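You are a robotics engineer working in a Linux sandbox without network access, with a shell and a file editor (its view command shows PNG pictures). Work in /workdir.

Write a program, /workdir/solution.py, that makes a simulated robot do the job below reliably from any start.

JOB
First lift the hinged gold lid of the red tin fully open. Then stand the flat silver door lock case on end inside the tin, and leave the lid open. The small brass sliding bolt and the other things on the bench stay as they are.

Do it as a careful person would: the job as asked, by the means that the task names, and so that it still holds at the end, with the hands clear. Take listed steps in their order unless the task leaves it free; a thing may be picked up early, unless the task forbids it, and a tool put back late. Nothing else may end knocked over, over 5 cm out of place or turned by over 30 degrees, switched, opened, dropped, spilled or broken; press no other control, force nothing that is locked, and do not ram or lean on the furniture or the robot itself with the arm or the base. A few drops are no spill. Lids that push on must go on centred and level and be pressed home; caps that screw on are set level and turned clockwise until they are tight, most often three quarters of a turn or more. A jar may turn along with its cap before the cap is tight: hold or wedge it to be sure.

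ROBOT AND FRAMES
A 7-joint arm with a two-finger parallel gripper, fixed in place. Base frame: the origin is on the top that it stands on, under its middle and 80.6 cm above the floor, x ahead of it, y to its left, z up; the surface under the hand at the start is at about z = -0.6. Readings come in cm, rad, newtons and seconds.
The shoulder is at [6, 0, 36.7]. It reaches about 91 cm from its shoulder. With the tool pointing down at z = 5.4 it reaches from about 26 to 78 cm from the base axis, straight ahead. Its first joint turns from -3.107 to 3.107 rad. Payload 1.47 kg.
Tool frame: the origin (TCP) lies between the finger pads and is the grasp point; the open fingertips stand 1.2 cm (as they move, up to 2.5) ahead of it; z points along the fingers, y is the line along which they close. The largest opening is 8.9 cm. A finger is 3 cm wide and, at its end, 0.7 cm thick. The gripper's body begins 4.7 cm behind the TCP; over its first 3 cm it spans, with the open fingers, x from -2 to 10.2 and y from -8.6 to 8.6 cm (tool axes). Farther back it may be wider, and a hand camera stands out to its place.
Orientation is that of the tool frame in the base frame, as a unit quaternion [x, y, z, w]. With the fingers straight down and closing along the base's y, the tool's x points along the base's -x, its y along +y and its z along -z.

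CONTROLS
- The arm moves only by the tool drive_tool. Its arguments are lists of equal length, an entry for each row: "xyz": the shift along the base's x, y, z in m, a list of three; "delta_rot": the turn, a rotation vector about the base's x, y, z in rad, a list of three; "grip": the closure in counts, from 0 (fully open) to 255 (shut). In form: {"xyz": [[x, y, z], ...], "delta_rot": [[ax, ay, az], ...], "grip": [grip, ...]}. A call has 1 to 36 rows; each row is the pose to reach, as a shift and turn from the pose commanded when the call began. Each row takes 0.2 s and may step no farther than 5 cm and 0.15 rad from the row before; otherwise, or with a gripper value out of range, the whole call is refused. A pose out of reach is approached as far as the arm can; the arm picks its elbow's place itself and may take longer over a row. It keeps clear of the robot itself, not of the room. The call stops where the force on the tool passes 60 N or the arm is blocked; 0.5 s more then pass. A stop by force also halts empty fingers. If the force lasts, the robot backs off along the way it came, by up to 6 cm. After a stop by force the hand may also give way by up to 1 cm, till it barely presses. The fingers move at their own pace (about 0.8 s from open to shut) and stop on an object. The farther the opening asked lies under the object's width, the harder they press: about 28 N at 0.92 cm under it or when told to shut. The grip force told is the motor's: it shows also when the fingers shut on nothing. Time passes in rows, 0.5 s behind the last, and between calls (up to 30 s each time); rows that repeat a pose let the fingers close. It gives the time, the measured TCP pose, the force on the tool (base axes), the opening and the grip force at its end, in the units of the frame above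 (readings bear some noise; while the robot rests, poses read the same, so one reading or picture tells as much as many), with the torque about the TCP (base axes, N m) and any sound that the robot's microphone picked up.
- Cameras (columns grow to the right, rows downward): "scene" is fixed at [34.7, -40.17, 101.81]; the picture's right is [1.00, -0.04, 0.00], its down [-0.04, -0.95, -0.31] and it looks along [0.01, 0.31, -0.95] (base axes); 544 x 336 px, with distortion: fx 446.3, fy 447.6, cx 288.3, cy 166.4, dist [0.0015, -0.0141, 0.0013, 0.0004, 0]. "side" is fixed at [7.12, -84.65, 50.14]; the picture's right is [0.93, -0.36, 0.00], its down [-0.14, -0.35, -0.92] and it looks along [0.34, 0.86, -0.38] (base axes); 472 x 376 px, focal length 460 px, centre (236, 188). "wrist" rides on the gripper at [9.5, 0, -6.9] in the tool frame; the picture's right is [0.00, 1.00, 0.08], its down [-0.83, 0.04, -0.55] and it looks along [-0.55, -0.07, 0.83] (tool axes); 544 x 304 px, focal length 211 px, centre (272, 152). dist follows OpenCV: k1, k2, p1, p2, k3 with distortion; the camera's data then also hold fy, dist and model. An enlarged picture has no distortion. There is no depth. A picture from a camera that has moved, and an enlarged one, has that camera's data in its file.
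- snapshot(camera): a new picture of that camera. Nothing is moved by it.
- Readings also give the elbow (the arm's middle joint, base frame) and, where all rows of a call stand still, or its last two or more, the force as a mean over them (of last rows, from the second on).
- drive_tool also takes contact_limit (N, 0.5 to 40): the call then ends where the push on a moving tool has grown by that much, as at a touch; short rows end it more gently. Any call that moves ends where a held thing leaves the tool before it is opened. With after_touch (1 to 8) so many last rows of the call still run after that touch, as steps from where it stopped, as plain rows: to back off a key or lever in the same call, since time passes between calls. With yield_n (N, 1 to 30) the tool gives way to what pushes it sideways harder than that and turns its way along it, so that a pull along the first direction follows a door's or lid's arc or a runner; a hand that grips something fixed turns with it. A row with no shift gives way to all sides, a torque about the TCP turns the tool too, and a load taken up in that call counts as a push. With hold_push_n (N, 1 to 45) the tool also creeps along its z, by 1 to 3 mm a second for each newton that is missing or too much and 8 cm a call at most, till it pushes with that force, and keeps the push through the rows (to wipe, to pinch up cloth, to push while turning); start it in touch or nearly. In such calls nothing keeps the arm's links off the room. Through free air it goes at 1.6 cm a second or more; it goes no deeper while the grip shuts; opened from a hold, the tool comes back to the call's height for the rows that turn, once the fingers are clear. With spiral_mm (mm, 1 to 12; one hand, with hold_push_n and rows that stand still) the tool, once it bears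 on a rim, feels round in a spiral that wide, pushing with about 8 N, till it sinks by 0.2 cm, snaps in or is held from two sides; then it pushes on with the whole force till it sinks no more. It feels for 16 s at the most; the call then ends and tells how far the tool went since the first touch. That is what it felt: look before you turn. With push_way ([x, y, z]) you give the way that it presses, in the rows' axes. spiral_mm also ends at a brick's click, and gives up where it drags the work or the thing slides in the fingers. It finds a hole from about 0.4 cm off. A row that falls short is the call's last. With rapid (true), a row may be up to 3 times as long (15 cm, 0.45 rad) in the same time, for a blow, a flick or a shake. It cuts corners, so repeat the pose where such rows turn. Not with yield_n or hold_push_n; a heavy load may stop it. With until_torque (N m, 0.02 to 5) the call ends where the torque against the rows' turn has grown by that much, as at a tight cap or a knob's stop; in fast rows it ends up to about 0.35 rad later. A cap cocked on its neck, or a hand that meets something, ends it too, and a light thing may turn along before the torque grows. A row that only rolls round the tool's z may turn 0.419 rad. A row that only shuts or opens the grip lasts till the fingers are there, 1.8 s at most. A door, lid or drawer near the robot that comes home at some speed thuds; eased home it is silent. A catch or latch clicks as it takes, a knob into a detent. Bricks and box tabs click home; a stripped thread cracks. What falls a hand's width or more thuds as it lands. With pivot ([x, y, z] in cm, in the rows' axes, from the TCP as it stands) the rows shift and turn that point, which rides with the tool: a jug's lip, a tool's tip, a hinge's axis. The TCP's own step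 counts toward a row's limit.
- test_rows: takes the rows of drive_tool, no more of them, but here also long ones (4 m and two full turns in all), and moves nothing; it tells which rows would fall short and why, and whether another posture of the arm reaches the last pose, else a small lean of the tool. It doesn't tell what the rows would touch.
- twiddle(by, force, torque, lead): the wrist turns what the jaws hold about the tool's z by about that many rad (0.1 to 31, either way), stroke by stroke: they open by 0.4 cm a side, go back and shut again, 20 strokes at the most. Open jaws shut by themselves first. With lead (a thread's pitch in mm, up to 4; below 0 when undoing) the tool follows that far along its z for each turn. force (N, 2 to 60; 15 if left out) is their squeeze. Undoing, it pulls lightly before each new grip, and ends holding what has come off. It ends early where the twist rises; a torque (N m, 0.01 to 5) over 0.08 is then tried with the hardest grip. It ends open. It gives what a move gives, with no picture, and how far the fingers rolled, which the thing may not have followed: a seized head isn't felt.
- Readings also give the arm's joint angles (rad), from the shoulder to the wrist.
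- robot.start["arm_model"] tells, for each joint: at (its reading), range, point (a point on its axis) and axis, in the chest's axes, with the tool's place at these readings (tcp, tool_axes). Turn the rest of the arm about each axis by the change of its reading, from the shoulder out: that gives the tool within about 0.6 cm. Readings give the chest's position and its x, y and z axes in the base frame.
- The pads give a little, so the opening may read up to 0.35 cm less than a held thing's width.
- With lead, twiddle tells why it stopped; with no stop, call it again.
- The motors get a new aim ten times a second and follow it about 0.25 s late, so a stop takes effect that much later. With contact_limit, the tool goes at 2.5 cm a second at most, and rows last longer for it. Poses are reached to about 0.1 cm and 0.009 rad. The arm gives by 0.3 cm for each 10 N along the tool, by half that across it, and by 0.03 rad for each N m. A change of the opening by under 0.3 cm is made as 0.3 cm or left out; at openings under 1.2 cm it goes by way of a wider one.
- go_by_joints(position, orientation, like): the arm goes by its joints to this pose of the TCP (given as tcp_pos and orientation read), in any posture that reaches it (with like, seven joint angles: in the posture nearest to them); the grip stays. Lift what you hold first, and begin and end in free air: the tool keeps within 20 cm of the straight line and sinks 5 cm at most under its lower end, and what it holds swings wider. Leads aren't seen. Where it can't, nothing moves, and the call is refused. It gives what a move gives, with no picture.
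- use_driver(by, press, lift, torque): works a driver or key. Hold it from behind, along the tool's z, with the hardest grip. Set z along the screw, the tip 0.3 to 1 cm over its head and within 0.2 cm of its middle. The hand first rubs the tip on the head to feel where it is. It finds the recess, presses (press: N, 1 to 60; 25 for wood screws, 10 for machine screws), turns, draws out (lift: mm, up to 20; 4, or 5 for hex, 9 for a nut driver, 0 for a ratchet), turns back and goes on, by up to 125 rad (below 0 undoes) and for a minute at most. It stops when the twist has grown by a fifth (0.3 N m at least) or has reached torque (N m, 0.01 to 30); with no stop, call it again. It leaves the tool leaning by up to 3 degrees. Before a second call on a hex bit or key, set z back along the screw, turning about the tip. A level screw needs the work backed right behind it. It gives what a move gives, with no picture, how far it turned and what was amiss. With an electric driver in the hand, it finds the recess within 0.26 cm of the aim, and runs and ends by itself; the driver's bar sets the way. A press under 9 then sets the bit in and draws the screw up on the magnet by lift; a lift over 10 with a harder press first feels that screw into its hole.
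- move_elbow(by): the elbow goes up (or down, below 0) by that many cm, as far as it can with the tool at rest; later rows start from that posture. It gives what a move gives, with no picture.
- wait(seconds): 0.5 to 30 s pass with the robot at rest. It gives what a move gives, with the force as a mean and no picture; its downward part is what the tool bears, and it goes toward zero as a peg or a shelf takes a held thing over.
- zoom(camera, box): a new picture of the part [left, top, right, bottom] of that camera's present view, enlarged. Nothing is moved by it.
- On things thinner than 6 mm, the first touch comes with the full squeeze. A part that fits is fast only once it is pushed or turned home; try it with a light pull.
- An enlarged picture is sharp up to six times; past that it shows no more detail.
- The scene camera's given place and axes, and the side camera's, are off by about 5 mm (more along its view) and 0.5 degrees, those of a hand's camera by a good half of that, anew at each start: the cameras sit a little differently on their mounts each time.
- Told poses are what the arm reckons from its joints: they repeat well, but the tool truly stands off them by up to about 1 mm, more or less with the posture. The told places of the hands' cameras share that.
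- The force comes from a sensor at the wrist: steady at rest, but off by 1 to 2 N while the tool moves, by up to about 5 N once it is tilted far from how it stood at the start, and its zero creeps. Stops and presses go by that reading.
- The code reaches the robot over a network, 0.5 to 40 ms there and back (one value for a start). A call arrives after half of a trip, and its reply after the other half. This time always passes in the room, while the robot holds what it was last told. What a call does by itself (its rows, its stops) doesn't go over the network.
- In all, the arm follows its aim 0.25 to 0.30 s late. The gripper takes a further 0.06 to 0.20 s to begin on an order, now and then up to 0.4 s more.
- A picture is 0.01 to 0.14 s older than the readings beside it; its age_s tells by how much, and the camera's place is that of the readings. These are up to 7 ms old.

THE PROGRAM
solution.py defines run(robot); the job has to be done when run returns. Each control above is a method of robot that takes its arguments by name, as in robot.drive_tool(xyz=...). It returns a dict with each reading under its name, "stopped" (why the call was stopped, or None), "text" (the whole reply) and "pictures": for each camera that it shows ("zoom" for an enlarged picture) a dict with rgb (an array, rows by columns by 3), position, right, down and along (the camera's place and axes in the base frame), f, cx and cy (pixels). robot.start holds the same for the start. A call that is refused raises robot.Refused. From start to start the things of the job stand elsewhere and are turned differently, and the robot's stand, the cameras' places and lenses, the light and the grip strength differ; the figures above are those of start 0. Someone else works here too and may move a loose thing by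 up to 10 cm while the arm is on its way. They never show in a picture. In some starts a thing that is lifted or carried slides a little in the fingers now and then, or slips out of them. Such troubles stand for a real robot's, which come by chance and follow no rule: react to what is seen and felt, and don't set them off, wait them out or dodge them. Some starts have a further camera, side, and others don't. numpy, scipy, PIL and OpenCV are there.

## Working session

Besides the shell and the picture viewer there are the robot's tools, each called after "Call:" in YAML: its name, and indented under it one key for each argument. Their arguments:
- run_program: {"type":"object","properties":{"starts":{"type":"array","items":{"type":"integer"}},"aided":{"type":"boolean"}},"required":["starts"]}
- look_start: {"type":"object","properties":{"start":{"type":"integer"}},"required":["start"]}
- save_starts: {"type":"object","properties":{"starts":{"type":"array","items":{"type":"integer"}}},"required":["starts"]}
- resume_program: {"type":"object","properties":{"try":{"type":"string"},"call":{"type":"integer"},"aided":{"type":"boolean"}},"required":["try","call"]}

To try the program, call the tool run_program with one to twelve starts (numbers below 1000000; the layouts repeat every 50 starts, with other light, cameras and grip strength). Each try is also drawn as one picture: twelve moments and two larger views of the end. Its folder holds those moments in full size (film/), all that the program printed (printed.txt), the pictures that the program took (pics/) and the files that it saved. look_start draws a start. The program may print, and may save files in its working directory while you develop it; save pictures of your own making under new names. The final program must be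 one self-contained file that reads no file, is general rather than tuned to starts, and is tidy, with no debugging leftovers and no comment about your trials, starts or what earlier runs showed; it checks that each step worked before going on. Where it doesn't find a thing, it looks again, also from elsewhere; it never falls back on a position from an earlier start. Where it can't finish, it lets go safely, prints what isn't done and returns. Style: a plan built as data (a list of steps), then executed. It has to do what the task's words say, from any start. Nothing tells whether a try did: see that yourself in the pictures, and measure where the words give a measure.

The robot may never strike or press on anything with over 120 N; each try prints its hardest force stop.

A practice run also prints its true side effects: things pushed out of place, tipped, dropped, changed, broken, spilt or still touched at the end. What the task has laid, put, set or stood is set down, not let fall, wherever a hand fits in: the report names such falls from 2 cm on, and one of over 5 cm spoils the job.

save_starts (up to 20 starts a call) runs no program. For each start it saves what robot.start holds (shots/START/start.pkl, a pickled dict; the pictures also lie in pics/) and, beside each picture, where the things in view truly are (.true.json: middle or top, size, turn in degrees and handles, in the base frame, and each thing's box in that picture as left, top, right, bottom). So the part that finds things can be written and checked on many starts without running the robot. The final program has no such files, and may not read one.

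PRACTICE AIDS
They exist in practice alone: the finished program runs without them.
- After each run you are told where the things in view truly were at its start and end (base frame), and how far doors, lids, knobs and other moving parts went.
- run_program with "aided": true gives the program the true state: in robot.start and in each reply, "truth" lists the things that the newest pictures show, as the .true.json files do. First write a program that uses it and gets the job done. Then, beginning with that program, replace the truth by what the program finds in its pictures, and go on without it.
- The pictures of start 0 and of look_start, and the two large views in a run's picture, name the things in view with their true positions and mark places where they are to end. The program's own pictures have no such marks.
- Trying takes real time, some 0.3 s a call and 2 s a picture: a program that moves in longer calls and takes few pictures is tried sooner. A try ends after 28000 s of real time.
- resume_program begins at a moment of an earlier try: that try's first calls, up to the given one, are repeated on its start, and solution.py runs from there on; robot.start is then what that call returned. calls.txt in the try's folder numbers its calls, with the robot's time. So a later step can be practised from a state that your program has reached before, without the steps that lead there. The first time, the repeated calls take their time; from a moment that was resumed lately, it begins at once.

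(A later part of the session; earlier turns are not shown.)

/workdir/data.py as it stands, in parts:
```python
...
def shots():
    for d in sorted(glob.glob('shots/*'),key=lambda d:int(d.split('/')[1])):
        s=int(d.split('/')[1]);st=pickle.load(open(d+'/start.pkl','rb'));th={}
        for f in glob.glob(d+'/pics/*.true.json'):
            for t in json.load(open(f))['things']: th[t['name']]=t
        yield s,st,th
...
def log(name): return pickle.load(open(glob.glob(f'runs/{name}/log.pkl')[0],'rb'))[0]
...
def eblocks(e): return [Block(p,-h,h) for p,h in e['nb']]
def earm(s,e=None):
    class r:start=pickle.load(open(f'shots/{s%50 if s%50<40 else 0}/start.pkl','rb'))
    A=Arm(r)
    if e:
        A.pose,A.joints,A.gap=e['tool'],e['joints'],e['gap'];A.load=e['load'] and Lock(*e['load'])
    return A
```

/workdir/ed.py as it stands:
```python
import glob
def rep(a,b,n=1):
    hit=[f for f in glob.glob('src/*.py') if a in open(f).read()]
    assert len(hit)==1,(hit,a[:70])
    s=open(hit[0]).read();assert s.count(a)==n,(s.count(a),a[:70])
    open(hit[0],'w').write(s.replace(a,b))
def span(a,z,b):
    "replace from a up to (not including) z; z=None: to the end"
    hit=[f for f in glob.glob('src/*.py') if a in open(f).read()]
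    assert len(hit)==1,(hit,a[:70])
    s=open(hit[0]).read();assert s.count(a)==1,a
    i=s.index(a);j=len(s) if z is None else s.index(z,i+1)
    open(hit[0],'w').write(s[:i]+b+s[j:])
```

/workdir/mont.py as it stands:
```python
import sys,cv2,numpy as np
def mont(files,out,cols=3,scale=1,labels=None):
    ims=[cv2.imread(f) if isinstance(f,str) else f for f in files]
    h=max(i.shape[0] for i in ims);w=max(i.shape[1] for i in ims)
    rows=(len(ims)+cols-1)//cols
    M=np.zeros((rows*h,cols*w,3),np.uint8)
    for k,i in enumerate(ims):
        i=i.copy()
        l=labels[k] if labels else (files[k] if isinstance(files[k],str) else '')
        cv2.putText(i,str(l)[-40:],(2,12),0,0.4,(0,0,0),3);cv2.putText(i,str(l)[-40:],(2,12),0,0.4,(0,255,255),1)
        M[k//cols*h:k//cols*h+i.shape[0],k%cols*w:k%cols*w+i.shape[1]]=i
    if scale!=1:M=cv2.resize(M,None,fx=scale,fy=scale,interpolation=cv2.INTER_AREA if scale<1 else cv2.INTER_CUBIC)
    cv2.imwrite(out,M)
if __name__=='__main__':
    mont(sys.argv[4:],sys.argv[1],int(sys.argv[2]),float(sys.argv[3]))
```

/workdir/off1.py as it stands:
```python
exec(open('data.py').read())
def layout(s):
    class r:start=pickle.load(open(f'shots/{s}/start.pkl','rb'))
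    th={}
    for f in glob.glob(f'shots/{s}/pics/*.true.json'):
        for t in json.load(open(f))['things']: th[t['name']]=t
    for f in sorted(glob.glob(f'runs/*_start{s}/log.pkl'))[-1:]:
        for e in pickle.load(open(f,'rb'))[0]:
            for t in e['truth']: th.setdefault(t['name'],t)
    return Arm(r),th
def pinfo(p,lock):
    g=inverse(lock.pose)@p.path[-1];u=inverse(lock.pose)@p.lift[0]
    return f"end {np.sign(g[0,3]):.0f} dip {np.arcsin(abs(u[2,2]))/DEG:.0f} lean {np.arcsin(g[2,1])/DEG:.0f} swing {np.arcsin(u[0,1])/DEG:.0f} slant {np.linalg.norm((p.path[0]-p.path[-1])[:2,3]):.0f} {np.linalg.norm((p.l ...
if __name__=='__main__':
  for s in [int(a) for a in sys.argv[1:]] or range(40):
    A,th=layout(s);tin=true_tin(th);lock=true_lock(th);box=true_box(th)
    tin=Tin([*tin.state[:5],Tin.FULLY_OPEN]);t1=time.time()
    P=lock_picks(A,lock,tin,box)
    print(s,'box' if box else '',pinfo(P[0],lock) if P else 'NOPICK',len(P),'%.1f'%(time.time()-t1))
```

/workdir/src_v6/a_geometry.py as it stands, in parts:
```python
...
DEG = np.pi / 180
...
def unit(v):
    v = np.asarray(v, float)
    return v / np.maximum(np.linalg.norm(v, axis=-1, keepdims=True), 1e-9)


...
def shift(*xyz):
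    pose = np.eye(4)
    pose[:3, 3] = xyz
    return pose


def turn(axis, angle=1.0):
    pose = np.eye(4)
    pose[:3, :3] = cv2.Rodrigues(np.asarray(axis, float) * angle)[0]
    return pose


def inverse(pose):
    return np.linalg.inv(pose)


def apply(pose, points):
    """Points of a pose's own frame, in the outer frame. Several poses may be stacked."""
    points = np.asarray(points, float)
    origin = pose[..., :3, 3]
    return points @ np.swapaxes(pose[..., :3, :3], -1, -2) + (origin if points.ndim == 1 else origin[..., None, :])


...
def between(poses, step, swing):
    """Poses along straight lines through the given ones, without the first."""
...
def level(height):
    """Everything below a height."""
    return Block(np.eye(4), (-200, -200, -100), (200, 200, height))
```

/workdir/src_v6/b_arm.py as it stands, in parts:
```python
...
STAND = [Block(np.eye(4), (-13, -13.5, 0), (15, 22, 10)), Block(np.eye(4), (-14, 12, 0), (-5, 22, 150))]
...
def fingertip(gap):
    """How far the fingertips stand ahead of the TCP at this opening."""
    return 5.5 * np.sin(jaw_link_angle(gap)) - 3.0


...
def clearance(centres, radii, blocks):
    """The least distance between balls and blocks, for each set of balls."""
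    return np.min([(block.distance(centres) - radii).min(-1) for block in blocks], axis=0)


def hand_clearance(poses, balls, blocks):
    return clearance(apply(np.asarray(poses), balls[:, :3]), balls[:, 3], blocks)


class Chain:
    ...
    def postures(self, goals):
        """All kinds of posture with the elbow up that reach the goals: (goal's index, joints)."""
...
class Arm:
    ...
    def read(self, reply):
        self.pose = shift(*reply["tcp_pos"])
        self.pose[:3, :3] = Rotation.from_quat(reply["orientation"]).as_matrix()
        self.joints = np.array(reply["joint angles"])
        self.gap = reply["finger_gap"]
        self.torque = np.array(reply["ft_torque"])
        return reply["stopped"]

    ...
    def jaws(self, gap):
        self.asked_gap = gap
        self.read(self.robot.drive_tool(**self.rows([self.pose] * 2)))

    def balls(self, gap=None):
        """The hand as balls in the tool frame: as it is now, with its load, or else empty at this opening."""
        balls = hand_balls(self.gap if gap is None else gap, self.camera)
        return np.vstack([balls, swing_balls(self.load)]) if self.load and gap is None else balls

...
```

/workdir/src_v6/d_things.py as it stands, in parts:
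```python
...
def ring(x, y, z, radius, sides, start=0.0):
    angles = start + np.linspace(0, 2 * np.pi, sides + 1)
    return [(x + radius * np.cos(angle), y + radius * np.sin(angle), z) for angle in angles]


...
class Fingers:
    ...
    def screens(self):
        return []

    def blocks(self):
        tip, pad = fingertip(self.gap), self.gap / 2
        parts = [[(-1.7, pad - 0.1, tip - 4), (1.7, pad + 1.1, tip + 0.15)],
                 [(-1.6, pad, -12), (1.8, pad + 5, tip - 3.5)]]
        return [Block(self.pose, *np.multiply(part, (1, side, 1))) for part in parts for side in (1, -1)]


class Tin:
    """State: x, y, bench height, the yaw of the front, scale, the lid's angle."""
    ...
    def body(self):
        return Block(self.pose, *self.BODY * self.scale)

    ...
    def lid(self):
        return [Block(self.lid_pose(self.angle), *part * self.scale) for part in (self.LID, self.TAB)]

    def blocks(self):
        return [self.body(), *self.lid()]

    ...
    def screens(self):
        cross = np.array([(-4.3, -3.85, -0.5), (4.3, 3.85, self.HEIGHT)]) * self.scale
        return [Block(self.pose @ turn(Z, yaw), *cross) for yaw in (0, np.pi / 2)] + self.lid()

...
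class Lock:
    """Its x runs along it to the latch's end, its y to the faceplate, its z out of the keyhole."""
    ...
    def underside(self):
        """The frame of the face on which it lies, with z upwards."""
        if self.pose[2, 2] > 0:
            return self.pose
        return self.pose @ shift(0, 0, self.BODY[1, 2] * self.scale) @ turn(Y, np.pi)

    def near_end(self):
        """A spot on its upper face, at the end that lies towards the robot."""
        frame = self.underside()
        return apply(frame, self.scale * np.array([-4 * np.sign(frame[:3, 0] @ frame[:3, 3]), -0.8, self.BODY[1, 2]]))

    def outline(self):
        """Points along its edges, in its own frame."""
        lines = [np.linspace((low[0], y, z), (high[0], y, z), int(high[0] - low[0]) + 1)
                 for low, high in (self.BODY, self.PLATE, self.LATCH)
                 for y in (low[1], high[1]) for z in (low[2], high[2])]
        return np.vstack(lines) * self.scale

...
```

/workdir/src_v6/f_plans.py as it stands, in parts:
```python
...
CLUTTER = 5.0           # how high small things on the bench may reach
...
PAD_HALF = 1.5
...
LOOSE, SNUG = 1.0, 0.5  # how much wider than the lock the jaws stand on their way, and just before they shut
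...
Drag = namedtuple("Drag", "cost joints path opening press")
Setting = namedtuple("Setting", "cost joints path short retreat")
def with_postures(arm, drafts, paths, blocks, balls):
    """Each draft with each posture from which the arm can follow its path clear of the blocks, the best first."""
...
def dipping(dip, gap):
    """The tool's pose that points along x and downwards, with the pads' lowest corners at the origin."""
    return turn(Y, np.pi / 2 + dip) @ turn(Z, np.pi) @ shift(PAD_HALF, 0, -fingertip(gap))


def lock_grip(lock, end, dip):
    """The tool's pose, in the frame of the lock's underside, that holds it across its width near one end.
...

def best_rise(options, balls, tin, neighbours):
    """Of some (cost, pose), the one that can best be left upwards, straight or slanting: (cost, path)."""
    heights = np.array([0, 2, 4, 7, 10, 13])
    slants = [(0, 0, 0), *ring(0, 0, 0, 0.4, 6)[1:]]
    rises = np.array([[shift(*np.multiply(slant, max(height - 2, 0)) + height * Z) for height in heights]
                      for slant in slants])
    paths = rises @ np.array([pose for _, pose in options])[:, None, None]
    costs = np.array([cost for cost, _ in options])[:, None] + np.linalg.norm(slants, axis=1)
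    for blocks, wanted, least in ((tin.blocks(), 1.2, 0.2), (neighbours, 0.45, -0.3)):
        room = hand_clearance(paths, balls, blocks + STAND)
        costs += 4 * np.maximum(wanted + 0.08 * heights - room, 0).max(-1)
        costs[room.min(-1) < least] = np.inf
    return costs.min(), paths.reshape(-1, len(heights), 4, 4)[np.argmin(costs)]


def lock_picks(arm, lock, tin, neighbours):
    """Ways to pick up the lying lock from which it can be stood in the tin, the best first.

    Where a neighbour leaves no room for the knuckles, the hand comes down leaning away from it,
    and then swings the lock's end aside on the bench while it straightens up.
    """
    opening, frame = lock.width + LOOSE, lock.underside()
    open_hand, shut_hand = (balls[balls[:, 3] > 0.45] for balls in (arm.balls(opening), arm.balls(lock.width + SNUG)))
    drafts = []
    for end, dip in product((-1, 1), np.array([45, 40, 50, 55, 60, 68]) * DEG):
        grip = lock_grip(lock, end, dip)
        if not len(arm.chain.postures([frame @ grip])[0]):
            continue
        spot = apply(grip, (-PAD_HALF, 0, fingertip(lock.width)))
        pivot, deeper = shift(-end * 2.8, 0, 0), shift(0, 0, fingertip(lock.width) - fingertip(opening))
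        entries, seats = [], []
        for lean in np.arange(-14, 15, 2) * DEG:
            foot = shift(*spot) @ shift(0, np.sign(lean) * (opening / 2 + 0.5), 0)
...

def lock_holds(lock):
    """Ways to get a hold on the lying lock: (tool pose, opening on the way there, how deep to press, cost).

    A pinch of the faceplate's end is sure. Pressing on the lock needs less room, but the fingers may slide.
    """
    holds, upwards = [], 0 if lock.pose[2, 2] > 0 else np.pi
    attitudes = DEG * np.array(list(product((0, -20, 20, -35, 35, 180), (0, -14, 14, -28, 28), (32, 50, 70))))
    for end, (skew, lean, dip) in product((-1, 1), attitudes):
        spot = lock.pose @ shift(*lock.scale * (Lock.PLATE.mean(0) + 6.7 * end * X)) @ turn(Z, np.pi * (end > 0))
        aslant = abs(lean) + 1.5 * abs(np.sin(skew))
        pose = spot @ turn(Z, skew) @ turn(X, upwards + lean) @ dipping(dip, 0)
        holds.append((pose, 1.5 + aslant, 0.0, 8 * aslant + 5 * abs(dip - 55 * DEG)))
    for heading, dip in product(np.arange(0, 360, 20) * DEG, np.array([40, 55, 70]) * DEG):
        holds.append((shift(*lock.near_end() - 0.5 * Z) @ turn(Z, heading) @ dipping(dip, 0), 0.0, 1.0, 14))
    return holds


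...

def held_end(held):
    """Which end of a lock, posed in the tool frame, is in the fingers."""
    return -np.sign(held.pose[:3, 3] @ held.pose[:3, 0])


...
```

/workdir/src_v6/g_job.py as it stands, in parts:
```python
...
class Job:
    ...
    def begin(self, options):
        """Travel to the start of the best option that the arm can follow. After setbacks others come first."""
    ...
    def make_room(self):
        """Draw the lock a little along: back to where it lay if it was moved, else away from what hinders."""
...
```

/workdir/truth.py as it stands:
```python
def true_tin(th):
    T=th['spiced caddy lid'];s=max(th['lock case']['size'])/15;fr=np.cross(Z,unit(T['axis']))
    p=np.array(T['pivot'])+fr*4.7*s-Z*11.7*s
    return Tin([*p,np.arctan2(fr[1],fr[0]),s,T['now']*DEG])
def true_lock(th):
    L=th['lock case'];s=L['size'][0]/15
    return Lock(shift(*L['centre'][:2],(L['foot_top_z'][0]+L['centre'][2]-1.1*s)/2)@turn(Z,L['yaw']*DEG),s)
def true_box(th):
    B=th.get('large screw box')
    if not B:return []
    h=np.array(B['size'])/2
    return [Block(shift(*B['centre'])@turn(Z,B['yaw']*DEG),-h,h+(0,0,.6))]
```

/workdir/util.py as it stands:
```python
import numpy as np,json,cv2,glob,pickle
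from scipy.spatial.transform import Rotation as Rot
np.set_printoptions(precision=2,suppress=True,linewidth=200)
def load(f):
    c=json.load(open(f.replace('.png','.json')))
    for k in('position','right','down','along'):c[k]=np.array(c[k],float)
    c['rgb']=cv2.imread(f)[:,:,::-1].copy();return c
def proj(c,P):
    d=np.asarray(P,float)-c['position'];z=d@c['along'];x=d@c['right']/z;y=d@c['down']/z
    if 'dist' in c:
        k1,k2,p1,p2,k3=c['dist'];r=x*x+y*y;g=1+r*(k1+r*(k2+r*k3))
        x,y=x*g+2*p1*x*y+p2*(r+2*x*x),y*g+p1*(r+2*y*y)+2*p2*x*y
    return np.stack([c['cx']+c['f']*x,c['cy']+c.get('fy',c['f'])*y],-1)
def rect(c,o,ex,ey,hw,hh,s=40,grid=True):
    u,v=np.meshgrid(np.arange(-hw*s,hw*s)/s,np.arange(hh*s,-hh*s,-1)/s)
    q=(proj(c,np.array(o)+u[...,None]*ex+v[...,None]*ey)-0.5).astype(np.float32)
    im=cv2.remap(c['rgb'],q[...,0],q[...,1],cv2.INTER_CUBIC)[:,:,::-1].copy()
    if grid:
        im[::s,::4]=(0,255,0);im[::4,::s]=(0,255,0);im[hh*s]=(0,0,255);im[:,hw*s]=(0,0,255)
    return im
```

```bash
cd /workdir && sed -i 's/{s%50 if s%50<40 else 0}/{s%50}/' data.py && cat > t46.py <<'E'
exec(open('data.py').read())
l=log('042_start46');e=l[-1]
A=earm(46,e);tin=Tin(e['tin']);lock=Lock(*e['lock']);nb=eblocks(e)
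if __name__=='__main__':
  opening,frame=lock.width+LOOSE,lock.underside()
  B=A.balls(opening);B=B[B[:,3]>.45]
  for end in (-1,1):
   for dip in (30,35,40,45,50,55,60,68,75,82,90):
    grip=lock_grip(lock,end,dip*DEG);o=[]
    spot=apply(grip,(-PAD_HALF,0,fingertip(lock.width)));deeper=shift(0,0,fingertip(lock.width)-fingertip(opening))
    for lean in np.arange(-20,9,4)*DEG:
        foot=shift(*spot)@shift(0,np.sign(lean)*(opening/2+.5),0)
        P=frame@shift(0,-lean,0)@foot@turn(X,-lean)@inverse(foot)@grip@deeper
        o.append('%4.1f/%4.1f/%4.1f'%tuple(hand_clearance(P,B,b) for b in (nb,[tin.body()],tin.lid())))
    print(end,dip,len(A.chain.postures([frame@grip])[0]),*o,sep=' | ')
E
python t46.py
```

```text
-1 | 30 | 4 |  0.2/-1.8/-0.7 | -0.0/-1.5/ 0.0 | -0.3/-1.3/ 0.7 | -0.6/-1.1/ 1.0 | -0.6/-0.9/ 1.2 | -0.7/-0.7/ 1.5 | -0.7/-0.5/ 1.4 | -0.8/-0.2/ 1.5
-1 | 35 | 4 |  0.2/-2.3/-1.1 | -0.1/-1.9/-0.3 | -0.3/-1.5/-0.0 | -0.6/-1.0/ 0.2 | -0.8/-0.8/ 0.4 | -0.8/-0.5/ 0.7 | -0.8/-0.3/ 0.8 | -0.8/ 0.1/ 1.0
-1 | 40 | 7 |  0.1/-2.8/-1.1 | -0.2/-2.3/-1.0 | -0.4/-1.7/-0.8 | -0.6/-1.2/-0.6 | -0.9/-0.7/-0.3 | -1.0/-0.3/ 0.1 | -1.0/-0.0/ 0.3 | -1.0/ 0.3/ 0.7
-1 | 45 | 8 |  0.1/-2.6/-1.8 | -0.3/-2.2/-1.7 | -0.6/-1.7/-1.5 | -0.6/-1.2/-1.3 | -0.9/-0.6/-0.8 | -1.2/-0.1/-0.3 | -1.2/ 0.2/ 0.0 | -1.2/ 0.6/ 0.6
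-1 | 50 | 9 | -0.1/-2.4/-2.3 | -0.4/-1.9/-2.5 | -0.7/-1.4/-2.1 | -0.9/-0.9/-1.6 | -1.0/-0.4/-1.1 | -1.2/ 0.1/-0.5 | -1.4/ 0.5/ 0.0 | -1.5/ 0.9/ 0.6
-1 | 55 | 9 | -0.2/-2.0/-2.6 | -0.7/-1.5/-3.2 | -0.9/-1.0/-3.0 | -1.1/-0.5/-2.4 | -1.4/ 0.0/-1.6 | -1.4/ 0.5/-0.8 | -1.4/ 0.9/-0.1 | -1.7/ 1.3/ 0.7
-1 | 60 | 11 | -0.1/-1.5/-3.1 | -0.7/-1.0/-3.6 | -1.2/-0.4/-3.3 | -1.5/ 0.1/-2.6 | -1.5/ 0.6/-1.9 | -1.9/ 0.9/-1.0 | -1.9/ 1.3/-0.2 | -2.1/ 1.7/ 0.6
-1 | 68 | 13 |  0.1/-0.6/-3.9 | -0.6/ 0.0/-4.0 | -1.1/ 0.6/-3.8 | -1.7/ 0.9/-3.3 | -2.2/ 1.3/-2.4 | -2.5/ 1.6/-1.3 | -2.5/ 2.0/-0.7 | -2.6/ 2.4/ 0.5
-1 | 75 | 12 |  0.2/ 0.3/-4.2 | -0.5/ 0.9/-3.8 | -1.1/ 1.2/-3.5 | -1.6/ 1.5/-2.3 | -2.1/ 1.9/-1.6 | -2.6/ 2.3/-0.7 | -3.0/ 2.6/ 0.5 | -3.4/ 3.1/ 1.5
-1 | 82 | 7 |  0.2/ 1.2/-4.1 | -0.5/ 1.5/-3.5 | -1.1/ 1.8/-2.5 | -1.6/ 2.2/-1.5 | -2.1/ 2.5/-0.5 | -2.6/ 2.9/ 0.5 | -3.0/ 3.3/ 1.6 | -3.4/ 3.7/ 2.7
-1 | 90 | 7 |  0.1/ 2.2/-2.2 | -0.5/ 2.4/-1.4 | -1.1/ 2.6/-0.7 | -1.6/ 2.9/ 0.3 | -2.1/ 3.2/ 1.3 | -2.7/ 3.6/ 2.3 | -3.0/ 4.0/ 3.3 | -3.4/ 4.4/ 3.9
1 | 30 | 0 | -0.5/11.0/ 9.7 | -0.8/11.1/10.1 | -1.2/11.1/10.6 | -1.2/11.2/11.1 | -1.2/11.2/11.7 | -1.5/11.3/12.3 | -1.7/11.3/12.9 | -1.9/11.4/12.9
1 | 35 | 0 | -0.7/11.0/ 8.7 | -0.8/11.1/ 9.1 | -1.1/11.1/ 9.6 | -1.5/11.2/10.1 | -1.4/11.2/10.8 | -1.5/11.3/11.5 | -1.8/11.3/12.1 | -2.0/11.4/12.7
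1 | 40 | 0 | -0.6/10.9/ 7.7 | -1.1/11.1/ 8.1 | -1.1/11.1/ 8.7 | -1.5/11.2/ 9.3 | -1.7/11.2/ 9.9 | -1.7/11.3/10.7 | -1.8/11.3/11.3 | -2.1/11.4/12.0
1 | 45 | 0 | -0.4/10.0/ 6.7 | -1.0/10.5/ 7.2 | -1.5/11.1/ 7.8 | -1.5/11.2/ 8.5 | -1.9/11.2/ 9.2 | -2.0/11.3/10.0 | -2.0/11.3/10.6 | -2.1/11.4/11.3
1 | 50 | 0 | -0.2/ 9.1/ 5.9 | -0.9/ 9.7/ 6.4 | -1.5/10.4/ 7.1 | -1.9/11.0/ 7.8 | -1.9/11.2/ 8.5 | -2.3/11.3/ 9.3 | -2.4/11.3/10.0 | -2.4/11.4/10.7
1 | 55 | 0 |  0.1/ 8.3/ 5.1 | -0.6/ 8.9/ 5.7 | -1.2/ 9.6/ 6.4 | -1.8/10.2/ 7.1 | -2.4/10.8/ 7.9 | -2.4/11.2/ 8.6 | -2.7/11.3/ 9.3 | -2.8/11.3/10.0
1 | 60 | 0 |  0.3/ 7.4/ 4.3 | -0.4/ 8.1/ 5.0 | -1.0/ 8.7/ 5.7 | -1.6/ 9.4/ 6.5 | -2.2/10.0/ 7.2 | -3.0/10.6/ 8.0 | -3.0/11.1/ 8.6 | -3.1/11.2/ 9.3
1 | 68 | 0 |  0.4/ 6.1/ 3.5 | -0.3/ 6.8/ 4.2 | -0.8/ 7.4/ 4.9 | -1.4/ 8.0/ 5.5 | -2.0/ 8.6/ 6.2 | -2.7/ 9.2/ 7.0 | -2.9/ 9.9/ 7.6 | -3.2/10.5/ 8.2
1 | 75 | 0 |  0.4/ 5.1/ 3.0 | -0.3/ 5.7/ 3.6 | -0.8/ 6.3/ 4.2 | -1.4/ 6.9/ 4.9 | -1.9/ 7.4/ 5.5 | -2.5/ 8.0/ 6.2 | -2.8/ 8.6/ 6.8 | -3.2/ 9.2/ 7.3
1 | 82 | 3 |  0.4/ 4.1/ 2.6 | -0.3/ 4.7/ 3.2 | -0.9/ 5.3/ 3.8 | -1.4/ 5.8/ 4.4 | -1.9/ 6.3/ 5.0 | -2.5/ 6.9/ 5.6 | -2.8/ 7.4/ 6.1 | -3.2/ 8.0/ 6.6
1 | 90 | 4 |  0.3/ 3.4/ 2.4 | -0.3/ 3.9/ 2.9 | -0.9/ 4.4/ 3.4 | -1.4/ 4.9/ 4.0 | -1.9/ 5.4/ 4.5 | -2.7/ 5.9/ 5.0 | -2.9/ 6.3/ 5.4 | -3.2/ 6.8/ 5.9
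```

```bash
cd /workdir && cat > t46b.py <<'E'
exec(open('t46.py').read().split("if __name__")[0])
ims=[cv2.resize(l[i]['pic']['rgb'][:,:,::-1],(640,358)) for i in (10,11,14,15)]
cv2.imwrite('v46.png',np.vstack([np.hstack(ims[:2]),np.hstack(ims[2:])]))
E
python t46b.py
```

```text
(no output)
```

View /workdir/v46.png

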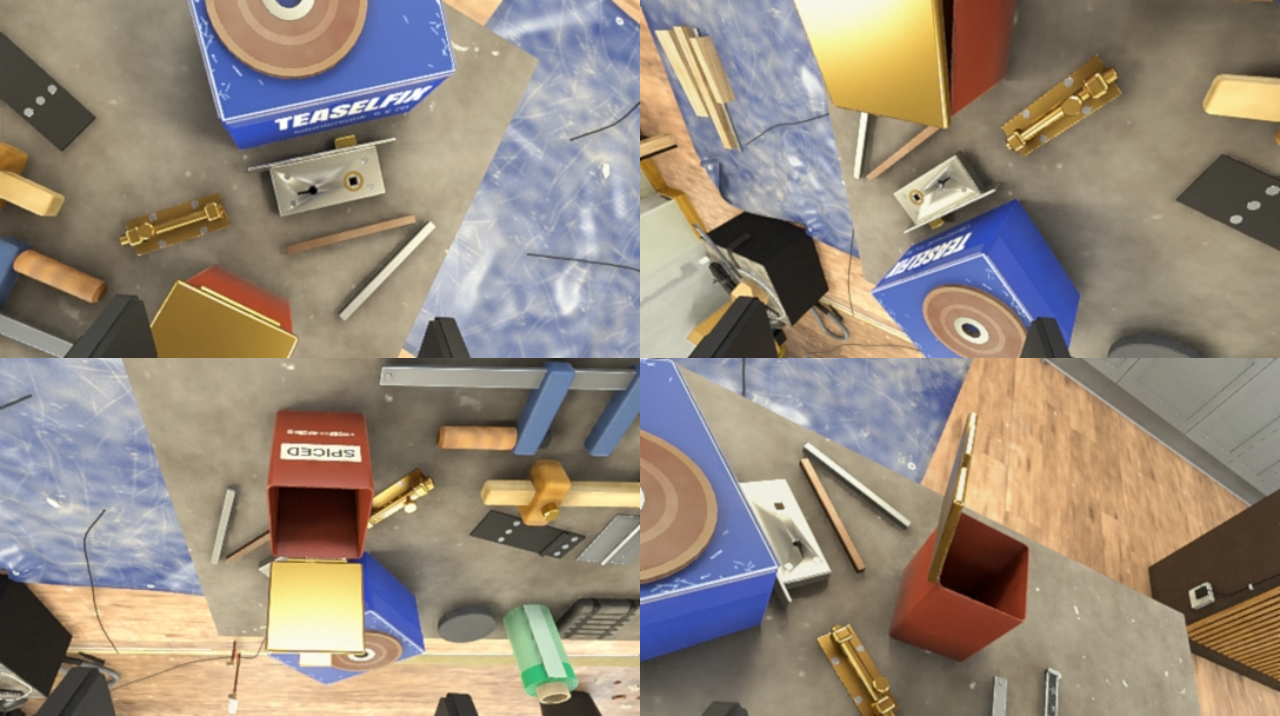

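```bash
cd /workdir && nproc && cat > t46c.py <<'E'
exec(open('t46.py').read().split("if __name__")[0])
exec(open('off1.py').read().split("if __name__")[0].split('\n',1)[1])
_ls=lock_settings
for end in (-1,1):
  for dip in (30,35,40,45,55,68):
    held=Lock(inverse(lock_grip(lock,end,dip*DEG)),lock.scale);S=_ls(A,held,tin,nb);print(end,dip,len(S),S and round(S[0].cost,1),S and S[0].short,end=' | ')
print()
lock_settings=lambda *a:[Setting(3,0,0,0,0)]
t=time.time()
for yaw in (10,0,-10,-20,-30):
  print('yaw',yaw)
  for dy in (0,-1,-2,-3):
    o=[]
    for dx in (2,0,-1,-2,-3,-4,-5):
        L=Lock(lock.pose@shift(dx,dy,0)@turn(Z,yaw*DEG),lock.scale)
        P=lock_picks(A,L,tin,nb);o.append('%5.1f'%P[0].cost if P else '   --')
    print('  dy',dy,*o)
print(time.time()-t)
E
python t46c.py
```

```text
2
-1 30 80 3.3 0.0 | -1 35 95 3.3 0.0 | -1 40 96 3.3 0.0 | -1 45 80 3.2 0.0 | -1 55 81 3.6 0.0 | -1 68 5 13.8 1.3 | 1 30 97 3.6 0.0 | 1 35 110 3.5 0.0 | 1 40 106 3.5 0.0 | 1 45 94 3.5 0.0 | 1 55 79 3.8 0.0 | 1 68 8 16.1 1.3 | 
yaw 10
  dy 0    --    --    --    --    --    --    --
  dy -1    --    --    --    --    --    --    --
  dy -2    --    --    --    --    --    --    --
  dy -3    --    --    --    --    --    --    --
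yaw 0
  dy 0    --    --    --    --    --    --  13.8
  dy -1    --    --    --    --    --    --    --
  dy -2    --    --    --    --    --    --    --
  dy -3    --    --    --    --    --    --    --
yaw -10
  dy 0    --    --    --    --    --    --  10.4
  dy -1    --    --    --    --    --  22.9  13.0
  dy -2    --    --    --    --    --   8.8  17.1
  dy -3    --    --    --    --    --   8.4    --
yaw -20
  dy 0    --    --    --    --   8.4  12.2    --
  dy -1    --    --    --    --   9.8   6.4  12.6
  dy -2    --    --    --    --  10.0  19.7  13.6
  dy -3    --    --    --    --  11.4    --  20.5
yaw -30
  dy 0    --    --    --    --    --   7.9    --
  dy -1    --    --    --    --    --   8.6    --
  dy -2    --    --    --  13.2    --    --  13.7
  dy -3    --    --    --  21.2    --    --  19.4
54.28073024749756
```

```bash
cd /workdir && cat > t46d.py <<'E'
exec(open('t46.py').read().split("if __name")[0])
R=[]
for end,along,skew,lean,dip in product((-1,1),(6.7,),(0,-20,20,-35,35,180,160,200),(0,-14,14,-28,28,-40,40),(25,32,40,50,70,88)):
    s,le,d=np.array([skew,lean,dip])*DEG
    spot = lock.pose @ shift(*lock.scale * (Lock.PLATE.mean(0) + along * end * X)) @ turn(Z, np.pi * (end > 0))
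    asl=abs(le)+1.5*abs(np.sin(s));pose=spot@turn(Z,s)@turn(X,le)@dipping(d,0);B=A.balls(1.5+asl)
    r=[hand_clearance(pose,B,b) for b in (nb,tin.blocks())]
    up=np.array([shift(0,0,h)@pose for h in range(11)])
    ru=[hand_clearance(up,B,b).min() for b in (nb,tin.blocks())]
    ov=-hand_clearance(pose,B,lock.screens()[:1])
    if min(r)>0.1:R.append((end,skew,lean,dip,*r,*ru,ov,len(A.chain.postures([pose])[0])))
for r in R:
    if r[-1]:print('end %d skew %d lean %d dip %d | box %.1f tin %.1f | up %.1f %.1f | overlap %.2f n %d'%r)
E
python t46d.py
```

```text
end -1 skew 0 lean 14 dip 32 | box 0.3 tin 0.4 | up 0.3 -0.7 | overlap -0.56 n 4
end -1 skew 0 lean 14 dip 40 | box 0.3 tin 0.4 | up 0.3 -1.0 | overlap -0.38 n 8
end -1 skew -35 lean 40 dip 32 | box 0.2 tin 0.3 | up 0.2 0.3 | overlap -1.36 n 8
end 1 skew 0 lean -40 dip 88 | box 1.1 tin 3.0 | up 1.1 0.5 | overlap 1.16 n 5
end 1 skew -20 lean -40 dip 70 | box 0.6 tin 4.1 | up 0.6 2.2 | overlap 1.07 n 2
end 1 skew 180 lean 28 dip 88 | box 0.1 tin 6.6 | up 0.1 6.1 | overlap -1.05 n 4
end 1 skew 180 lean 40 dip 70 | box 1.1 tin 0.8 | up 1.1 0.6 | overlap -0.43 n 6
end 1 skew 180 lean 40 dip 88 | box 1.1 tin 6.9 | up 1.1 5.2 | overlap -1.03 n 5
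end 1 skew 160 lean 28 dip 88 | box 0.6 tin 3.2 | up 0.6 3.2 | overlap -0.33 n 5
end 1 skew 160 lean 40 dip 88 | box 1.1 tin 2.4 | up 1.1 2.3 | overlap -0.15 n 7
end 1 skew 200 lean 28 dip 70 | box 0.4 tin 3.6 | up 0.4 3.6 | overlap -1.33 n 6
end 1 skew 200 lean 40 dip 70 | box 0.7 tin 5.6 | up 0.7 4.1 | overlap -1.29 n 5
```

```bash
cd /workdir && cat > e1.py <<'E'
from ed import *
span('def lock_holds(lock):','def held_end(held):','''def lock_moves(arm, lock, tin, neighbours):
    """Small motions of the lock on the bench after which it can be picked up: (cost, motion), the likeliest first."""
    frame, blocks = lock.underside(), neighbours + tin.blocks()
    middle = shift(*lock.middle()) @ turn(Z, np.arctan2(frame[1, 0], frame[0, 0]))
    steps = np.array(list(product(range(-5, 6), range(-4, 5), np.arange(-30, 31, 7.5) * DEG)))
    motions = middle @ np.array([shift(x, y, 0) @ turn(Z, yaw) for x, y, yaw in steps]) @ inverse(middle)
    grips = np.array([lock_grip(lock, end, dip * DEG) for end, dip in product((-1, 1), (40, 50, 60))])
    poses = (motions @ frame)[:, None] @ grips
    room = hand_clearance(poses, arm.balls(lock.width + LOOSE), blocks)
    costs = (np.abs(steps) @ (0.3, 0.6, 2.5))[:, None] + 6 * np.maximum(1.5 - room, 0)
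    is_free = clearance(apply(motions @ lock.pose, lock.outline()), 0, blocks) > 0.3
    usable = np.argwhere((room > 0.3) & (is_free & np.any(steps, axis=1))[:, None])
    usable = usable[arm.chain.reaches(poses[tuple(usable.T)])]
    usable = usable[np.argsort(costs[tuple(usable.T)])]
    for index, grip in usable[np.sort(np.unique(usable[:, 0], return_index=True)[1])][:12]:
        if lock_picks(arm, Lock(motions[index] @ lock.pose, lock.scale), tin, neighbours):
            yield costs[index, grip], motions[index]


def lock_holds(lock):
    """Ways to get a hold on the lying lock: (tool pose, opening on the way there, how deep to press, cost).

    A grip across it is exact, and a pinch of the faceplate's end is sure.
    Pressing on the lock needs less room, but the fingers may slide.
    """
    holds, upwards = [], 0 if lock.pose[2, 2] > 0 else np.pi
    for heading, along, dip in product((0, np.pi), (-4.5, -1.5, 1.5), np.array([50, 70, 88]) * DEG):
        spot = lock.underside() @ turn(Z, heading) @ shift(along, 0, 0.8)
        holds.append((spot @ dipping(dip, lock.width), lock.width + LOOSE, 0.0, 0.0))
    attitudes = product((0, -20, 20, -35, 35, 180), (0, -14, 14, -28, 28, -36, 36), (32, 50, 70, 88))
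    for end, (skew, lean, dip) in product((-1, 1), np.array(list(attitudes)) * DEG):
        along = 6.7 + PAD_HALF * np.cos(skew) * (dip > 80 * DEG)
        spot = lock.pose @ shift(*lock.scale * (Lock.PLATE.mean(0) + along * end * X)) @ turn(Z, np.pi * (end > 0))
        aslant = abs(lean) + 1.5 * abs(np.sin(skew))
        pose = spot @ turn(Z, skew) @ turn(X, upwards + lean) @ dipping(dip, 0)
        holds.append((pose, 1.5 + aslant, 0.0, 1 + 8 * aslant + 5 * abs(dip - 55 * DEG)))
    for heading, dip in product(np.arange(0, 360, 20) * DEG, np.array([40, 55, 70]) * DEG):
        holds.append((shift(*lock.near_end() - 0.5 * Z) @ turn(Z, heading) @ dipping(dip, 0), 0.0, 1.0, 15))
    return holds


def lock_drags(arm, lock, moves, tin, neighbours):
    """Ways to draw the lock along the bench by one of some (cost, motion), the best first."""
    drafts, blocks = [], neighbours + tin.blocks()
    rise = np.array([shift(0, 0, height) for height in (0, 4, 10)])
    for pose, opening, press, cost in lock_holds(lock):
        balls = arm.balls(opening)
        if hand_clearance(rise @ pose, balls, blocks).min() < 0.3:
            continue
        cost += 12 * max(-hand_clearance(pose, balls, lock.screens()[:1]), 0)
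        for move_cost, motion in moves:
            path = np.concatenate([rise[::-1] @ pose, rise @ motion @ pose])
            if (room := hand_clearance(between(path, 1, 0.1), balls, blocks).min()) > 0.3:
                drafts.append(Drag(move_cost + cost + 2 / room, None, path, opening, press))
    blocks, balls = [*blocks, level(tin.state[2] + CLUTTER)], arm.balls(0)
    return with_postures(arm, drafts, [draft.path for draft in drafts], blocks, balls[balls[:, 3] > 3.9])


''')
E
cat > t.py <<'E'
exec(open('t46.py').read().split("if __name")[0])
c=A.chain
print(c.points,c.axes,c.tool,c.zero)
import time
t=time.time();c.postures([lock.pose@lock_grip(lock,-1,.8)]*100);print(time.time()-t)
E
python t.py
```

```text
[[  6.    -0.01  36.7 ]
 [  6.    -0.01  36.7 ]
 [  6.12   4.76  65.61]
 [  6.38  -0.42  66.46]
 [  8.03 -35.31  62.87]
 [  8.03 -35.31  62.87]
 [  8.37 -42.91  53.18]] [[ 0.    0.    1.  ]
 [ 1.   -0.02  0.  ]
 [ 0.    0.16  0.99]
 [ 1.    0.05 -0.01]
 [ 0.04 -0.95 -0.32]
 [ 1.    0.04  0.  ]
 [ 0.   -0.   -1.  ]] [[ -1.    -0.     0.     8.37]
 [ -0.     1.    -0.   -42.93]
 [ -0.    -0.    -1.    38.2 ]
 [  0.     0.     0.     1.  ]] [-1.6  -0.16  0.07  2.06  0.01  1.24  1.61]
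0.11231637001037598
```

```bash
cd /workdir && python - <<'E'
s=open('e1.py').read()
s=s.replace("usable = usable[arm.chain.reaches(poses[tuple(usable.T)])]","usable = usable[np.unique(arm.chain.postures(poses[tuple(usable.T)])[0])] if len(usable) else usable")
s=s.replace("along = 6.7 + PAD_HALF * np.cos(skew) * (dip > 80 * DEG)","along = 6.7 - 0.8 * np.sin(dip) ** 2 * (skew > np.pi / 2)")
s+='''
span("""    def make_room(self):""","""        _, near, seat""",\'\'\'    def make_room(self):
        """Draw the lock a little along: back to where it lay if it was moved, else to where the hand has room."""
        arm, lock, way = self.arm, self.lock, 1.3 * unit(self.way_out * (1, 1, 0))
        back = (self.free_place - lock.near_end()) * (1, 1, 0)
        if not self.lock_was_drawn and 1.5 < np.linalg.norm(back) < 12:
            way = back / max(np.linalg.norm(back) / 4, 1)
        moves = [(3, shift(*way))] if way.any() else []
        if not self.way_out.any():
            moves += islice(lock_moves(arm, lock, self.tin, self.neighbours), 5)
        self.way_out = None
        arm.jaws(2)
        drag = self.begin(lock_drags(arm, lock, moves, self.tin, self.neighbours))
\'\'\')
'''
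open('e1.py','w').write(s)
E
python e1.py && cat > t.py <<'E'
exec(open('t46.py').read().split("if __name")[0])
t=time.time();M=list(islice(lock_moves(A,lock,tin,nb),5));print(time.time()-t)
def desc(m):
    d=inverse(lock.pose)@m@lock.pose;return d[:2,3],round(np.arctan2(d[1,0],d[0,0])/DEG)
for c,m in M:print(round(c,1),desc(m),round(lock_picks(A,Lock(m@lock.pose,lock.scale),tin,nb)[0].cost,1))
t=time.time();D=lock_drags(A,lock,M,tin,nb);print(time.time()-t,len(D))
for d in D[:14]:print(round(d.cost,1),round(d.opening,2),desc(d.path[3]@inverse(d.path[2])),(inverse(lock.pose)@d.path[2])[:3,2],(inverse(lock.pose)@d.path[2])[:3,3],d.joints)
E
python t.py
```

```text
26.712875604629517
8.8 (array([-4.99, -0.  ]), -7) 11.4
8.9 (array([-4.96, -2.01]), -22) 13.9
11.1 (array([-4.95, -3.01]), -30) 20.0
0.2301638126373291 0
```

```bash
cd /workdir && cat > e2.py <<'E'
from ed import *
span('def best_rise(options','def lock_picks(','''def best_rises(poses, balls, tin, neighbours):
    """For each pose the best way to leave it upwards, straight or slanting: (costs, paths)."""
    heights = np.array([0, 2, 4, 7, 10, 13])
    slants = [(0, 0, 0), *ring(0, 0, 0, 0.4, 12)[1:]]
    rises = np.array([[shift(*np.multiply(slant, max(height - 2, 0)) + height * Z) for height in heights]
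                      for slant in slants])
    paths = rises @ np.array(poses)[:, None, None]
    costs = np.tile(np.linalg.norm(slants, axis=1), (len(paths), 1))
    for blocks, wanted, least in ((tin.blocks(), 1.2, 0.2), (neighbours, 0.45, -0.3)):
        room = hand_clearance(paths, balls, blocks + STAND)
        costs += 4 * np.maximum(wanted + 0.08 * heights - room, 0).max(-1)
        costs[room.min(-1) < least] = np.inf
    return costs.min(1), paths[np.arange(len(paths)), costs.argmin(1)]


def best_rise(options, balls, tin, neighbours):
    """Of some (cost, pose), the one that can best be left upwards: (cost, path)."""
    costs, paths = best_rises([pose for _, pose in options], balls, tin, neighbours)
    costs += [cost for cost, _ in options]
    return costs.min(), paths[costs.argmin()]


''')
span('def lock_moves(','def lock_holds(','''def lock_moves(arm, lock, tin, neighbours):
    """Small motions of the lock on the bench that leave room for the hand to pick it up: (cost, motion)."""
    frame, blocks, balls = lock.underside(), neighbours + tin.blocks(), arm.balls(lock.width + LOOSE)
    middle = shift(*lock.middle()) @ turn(Z, np.arctan2(frame[1, 0], frame[0, 0]))
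    steps = np.array(list(product(range(-5, 6), range(-4, 5), np.arange(-30, 31, 7.5) * DEG)))
    motions = middle @ np.array([shift(x, y, 0) @ turn(Z, yaw) for x, y, yaw in steps]) @ inverse(middle)
    is_free = steps.any(1) & (clearance(apply(motions @ lock.pose, lock.outline()), 0, blocks) > 0.3)
    costs, balls = np.full(len(steps), np.inf), balls[balls[:, 3] > 0.6]
    for end, dip in product((-1, 1), np.array([36, 45, 55]) * DEG):
        grips = motions @ frame @ lock_grip(lock, end, dip)
        fits = np.flatnonzero(is_free & (hand_clearance(grips, balls, blocks) > 0.3))
        if len(fits) and len(fits := fits[np.unique(arm.chain.postures(grips[fits])[0])]):
            costs[fits] = np.minimum(costs[fits], best_rises(grips[fits], balls, tin, neighbours)[0])
    costs += np.abs(steps) @ (0.3, 0.6, 2.5)
    return [(costs[best], motions[best]) for best in np.argsort(costs)[:20] if np.isfinite(costs[best])]


''')
rep("islice(lock_moves(arm, lock, self.tin, self.neighbours), 5)","lock_moves(arm, lock, self.tin, self.neighbours)")
rep("[45, 40, 50, 55, 60, 68]","[45, 40, 35, 50, 55, 60, 68]")
E
python e2.py; cat > t.py <<'E'
exec(open('t46.py').read().split("if __name")[0])
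exec(open('off1.py').read().split("if __name__")[0].split('\n',1)[1])
t=time.time();M=lock_moves(A,lock,tin,nb);print(time.time()-t)
lock_settings=lambda *a:[Setting(3,0,0,0,0)]
def desc(m):
    d=inverse(lock.pose)@m@lock.pose;return d[:2,3],round(np.arctan2(d[1,0],d[0,0])/DEG)
for c,m in M:
    L=Lock(m@lock.pose,lock.scale);P=lock_picks(A,L,tin,nb);print(round(c,1),desc(m),P and pinfo(P[0],L))
t=time.time();D=lock_drags(A,lock,M,tin,nb);print(time.time()-t,len(D))
for d in D[:14]:print(round(d.cost,1),round(d.opening,2),desc(d.path[3]@inverse(d.path[2])),(inverse(lock.pose)@d.path[2])[:3,2],(inverse(lock.pose)@d.path[2])[:3,3],d.joints)
E
python t.py
```

```text
0.8164377212524414
2.3 (array([-3.97, -0.  ]), -15) []
2.6 (array([-4.97, -0.  ]), -15) end -1 dip 40 lean 0 swing 4 slant 4 4 c10.9
2.9 (array([-4.96, -0.01]), -22) []
3.5 (array([-4.96, -1.01]), -22) end -1 dip 35 lean 0 swing 4 slant 4 4 c11.9
3.7 (array([-4.99, -0.  ]), -7) end -1 dip 35 lean 8 swing -2 slant 4 4 c10.0
4.3 (array([-4.97, -1.  ]), -15) end -1 dip 35 lean 2 swing 0 slant 4 4 c9.4
5.1 (array([-3.97, -1.  ]), -15) end 1 dip 68 lean 6 swing 4 slant 0 0 c7.6
5.6 (array([-4.95, -2.01]), -30) end -1 dip 35 lean 0 swing 2 slant 4 4 c11.2
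6.1 (array([-3.99, -0.  ]), -7) []
6.3 (array([-4.96, -2.01]), -22) end -1 dip 35 lean 2 swing -2 slant 4 4 c10.2
8.9 (array([-4.95, -3.01]), -30) end -1 dip 35 lean 2 swing 0 slant 4 4 c13.0
0.5430548191070557 8
19.6 2.13 (array([-3.99, -0.  ]), -7) [ 0.03  0.59 -0.81] [6.89 0.86 3.02] [-1.09  1.06  0.01  1.08  0.69  1.15 -0.46]
20.0 2.13 (array([-3.99, -0.  ]), -7) [ 0.03  0.59 -0.81] [6.89 0.86 3.02] [-1.46  1.18  0.69  1.11 -0.    1.03 -0.16]
20.1 2.13 (array([-3.99, -0.  ]), -7) [ 0.03  0.59 -0.81] [6.89 0.86 3.02] [-1.47  1.19  0.71  1.11 -0.03  1.03 -0.15]
20.5 2.13 (array([-3.99, -0.  ]), -7) [ 0.03  0.59 -0.81] [6.89 0.86 3.02] [-0.75  1.18 -0.67  1.04  1.28  1.42 -0.6 ]
20.6 2.13 (array([-3.99, -0.  ]), -7) [ 0.03  0.59 -0.81] [6.89 0.86 3.02] [-0.74  1.18 -0.69  1.04  1.29  1.43 -0.6 ]
20.6 2.13 (array([-3.99, -0.  ]), -7) [ 0.03  0.59 -0.81] [6.89 0.86 3.02] [-0.71  1.21 -0.76  1.04  1.36  1.46 -0.61]
261.2 2.64 (array([-3.97, -0.  ]), -15) [-0.13  0.64 -0.76] [5.11 0.97 3.28] [-0.88  1.32 -0.67  0.74  1.26  1.67  2.92]
264.1 2.64 (array([-3.99, -0.  ]), -7) [-0.13  0.64 -0.76] [5.11 0.97 3.28] [-0.88  1.32 -0.67  0.74  1.26  1.67  2.92]
```

```bash
cd /workdir && cat > t.py <<'E'
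exec(open('t46.py').read().split("if __name")[0])
opening=lock.width+LOOSE
B=A.balls(opening);B=B[B[:,3]>.45]
G=[];info=[]
for dip in (30,35,40,45,50,55,60):
    grip=lock_grip(lock,-1,dip*DEG)
    spot=apply(grip,(-PAD_HALF,0,fingertip(lock.width)));deeper=shift(0,0,fingertip(lock.width)-fingertip(opening))
    for lean in (0,):
        foot=shift(*spot)@shift(0,np.sign(lean)*(opening/2+.5),0)
        G.append(shift(0,-lean,0)@foot@turn(X,-lean)@inverse(foot)@grip@deeper);info.append(dip)
G=np.array(G)
print('dx      ',*['%7d'%d for d in (4,2,0,-1,-2,-3,-4,-5)])
for yaw in (10,0,-7,-15,-22,-30,-40):
  print('yaw',yaw)
  for dy in (0.5,0,-1,-2,-3):
    o=[]
    for dx in (4,2,0,-1,-2,-3,-4,-5):
        L=lock.pose@shift(dx,dy,0)@turn(Z,yaw*DEG)
        r=hand_clearance(L@G,B,nb+tin.blocks());free=clearance(apply(L,lock.outline()),0,nb)
        o.append('%4.1f/%d'%(r.max(),info[r.argmax()]) if free>0 else '      x')
    print('  dy%4.1f'%dy,*o)
for s,st,th in shots():
    if s%50==46:
        for n in th:
            if 'barrel' in n or 'spindle' in n: print(s,n,th[n])
E
python t.py
```

```text
dx             4       2       0      -1      -2      -3      -4      -5
yaw 10
  dy 0.5 -1.7/30 -1.7/30 -1.5/45 -1.3/30 -1.4/45       x       x       x
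  dy 0.0 -2.1/30 -2.1/30 -1.9/45 -1.7/30 -1.8/45 -1.9/55 -1.8/60 -2.0/30
  dy-1.0 -2.9/30 -2.7/30 -2.3/45 -2.4/50 -2.4/45 -2.6/55 -2.4/60 -2.7/30
  dy-2.0 -3.4/35 -3.2/45 -2.6/50 -2.6/55 -3.1/60 -2.6/60 -3.2/60 -3.3/30
  dy-3.0 -3.4/40 -2.9/45 -2.7/55 -3.0/60 -2.6/60 -3.1/60 -3.6/60 -3.8/30
yaw 0
  dy 0.5 -3.0/60 -2.0/30 -0.9/35 -0.9/35 -0.7/50 -0.6/60 -0.5/30  0.3/30
  dy 0.0 -2.6/30 -1.9/40 -0.7/30 -0.6/50 -0.8/60 -1.0/60 -0.8/30 -0.1/30
  dy-1.0 -2.3/60 -1.3/30 -1.1/45 -1.5/50 -1.6/55 -1.8/60 -1.5/30 -0.8/30
  dy-2.0 -1.8/30 -1.6/35 -1.9/50 -2.1/50 -2.4/55 -2.5/60 -2.1/30 -1.4/30
  dy-3.0 -2.4/35 -2.3/35 -2.4/50 -2.7/55 -3.1/55 -3.3/60 -2.8/30 -2.1/30
yaw -7
  dy 0.5 -3.7/60 -2.7/30 -1.7/35 -1.2/30 -1.0/45 -0.9/60 -0.6/40  0.4/40
  dy 0.0 -3.3/60 -2.7/30 -1.3/30 -1.1/35 -0.8/30 -0.5/30 -0.4/30  0.4/40
  dy-1.0 -3.0/60 -2.1/30 -1.0/35 -1.0/50 -0.9/60 -0.9/30 -0.4/30  0.2/30
  dy-2.0 -2.1/60 -1.7/30 -1.3/45 -1.4/55 -1.7/60 -1.7/30 -1.1/30 -0.6/35
  dy-3.0 -1.4/40 -1.5/40 -1.8/50 -2.3/55 -2.6/60 -2.4/30 -1.8/30 -1.4/40
yaw -15
  dy 0.5       x       x       x       x       x -1.4/45 -1.2/60 -0.3/40
  dy 0.0 -3.7/60 -3.7/60 -2.2/30 -1.9/40 -1.2/30 -1.1/30 -0.8/50 -0.3/40
  dy-1.0 -3.1/60 -3.1/60 -1.9/35 -1.2/30 -0.8/40 -0.3/35  0.0/45  0.2/40
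  dy-2.0 -2.9/60 -2.7/30 -1.7/30 -1.3/45 -0.9/30 -0.5/30 -0.0/30  0.3/30
  dy-3.0 -1.9/60 -1.9/60 -1.6/45 -1.7/55 -1.6/30 -1.1/30 -0.7/30 -0.5/30
yaw -22
  dy 0.5       x       x       x       x       x       x -1.5/55 -0.9/40
  dy 0.0       x       x       x       x       x -1.5/50 -1.2/30 -0.9/40
  dy-1.0 -3.6/60 -3.6/60 -2.7/30 -2.0/30 -1.5/35 -0.8/35 -0.5/50 -0.3/55
  dy-2.0 -3.0/60 -3.0/60 -2.5/35 -1.7/30 -1.0/30 -0.5/35  0.3/30  0.7/45
  dy-3.0 -2.4/60 -2.5/60 -2.3/30 -1.6/35 -0.7/30 -0.1/30  0.2/30  0.3/30
yaw -30
  dy 0.5       x       x       x       x       x       x       x       x
  dy 0.0       x       x       x       x       x       x       x -1.3/55
  dy-1.0       x       x       x       x       x -1.6/30 -1.0/35 -0.6/45
  dy-2.0 -3.0/60 -3.1/60 -3.1/60 -2.9/30 -2.1/30 -1.3/35 -0.6/30  0.0/40
  dy-3.0 -2.9/60 -2.9/60 -3.0/60 -2.6/30 -1.9/30 -1.1/30 -0.1/30  0.6/30
yaw -40
  dy 0.5       x       x       x       x       x       x       x       x
  dy 0.0       x       x       x       x       x       x       x       x
  dy-1.0       x       x       x       x       x       x       x -1.3/45
  dy-2.0 -3.3/60 -3.4/60 -3.5/60 -3.5/60 -3.5/60 -2.6/30 -1.7/30 -0.9/30
  dy-3.0 -3.0/60 -3.0/60 -3.0/60 -3.0/60 -3.0/60 -2.5/30 -1.5/30 -0.7/35
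```

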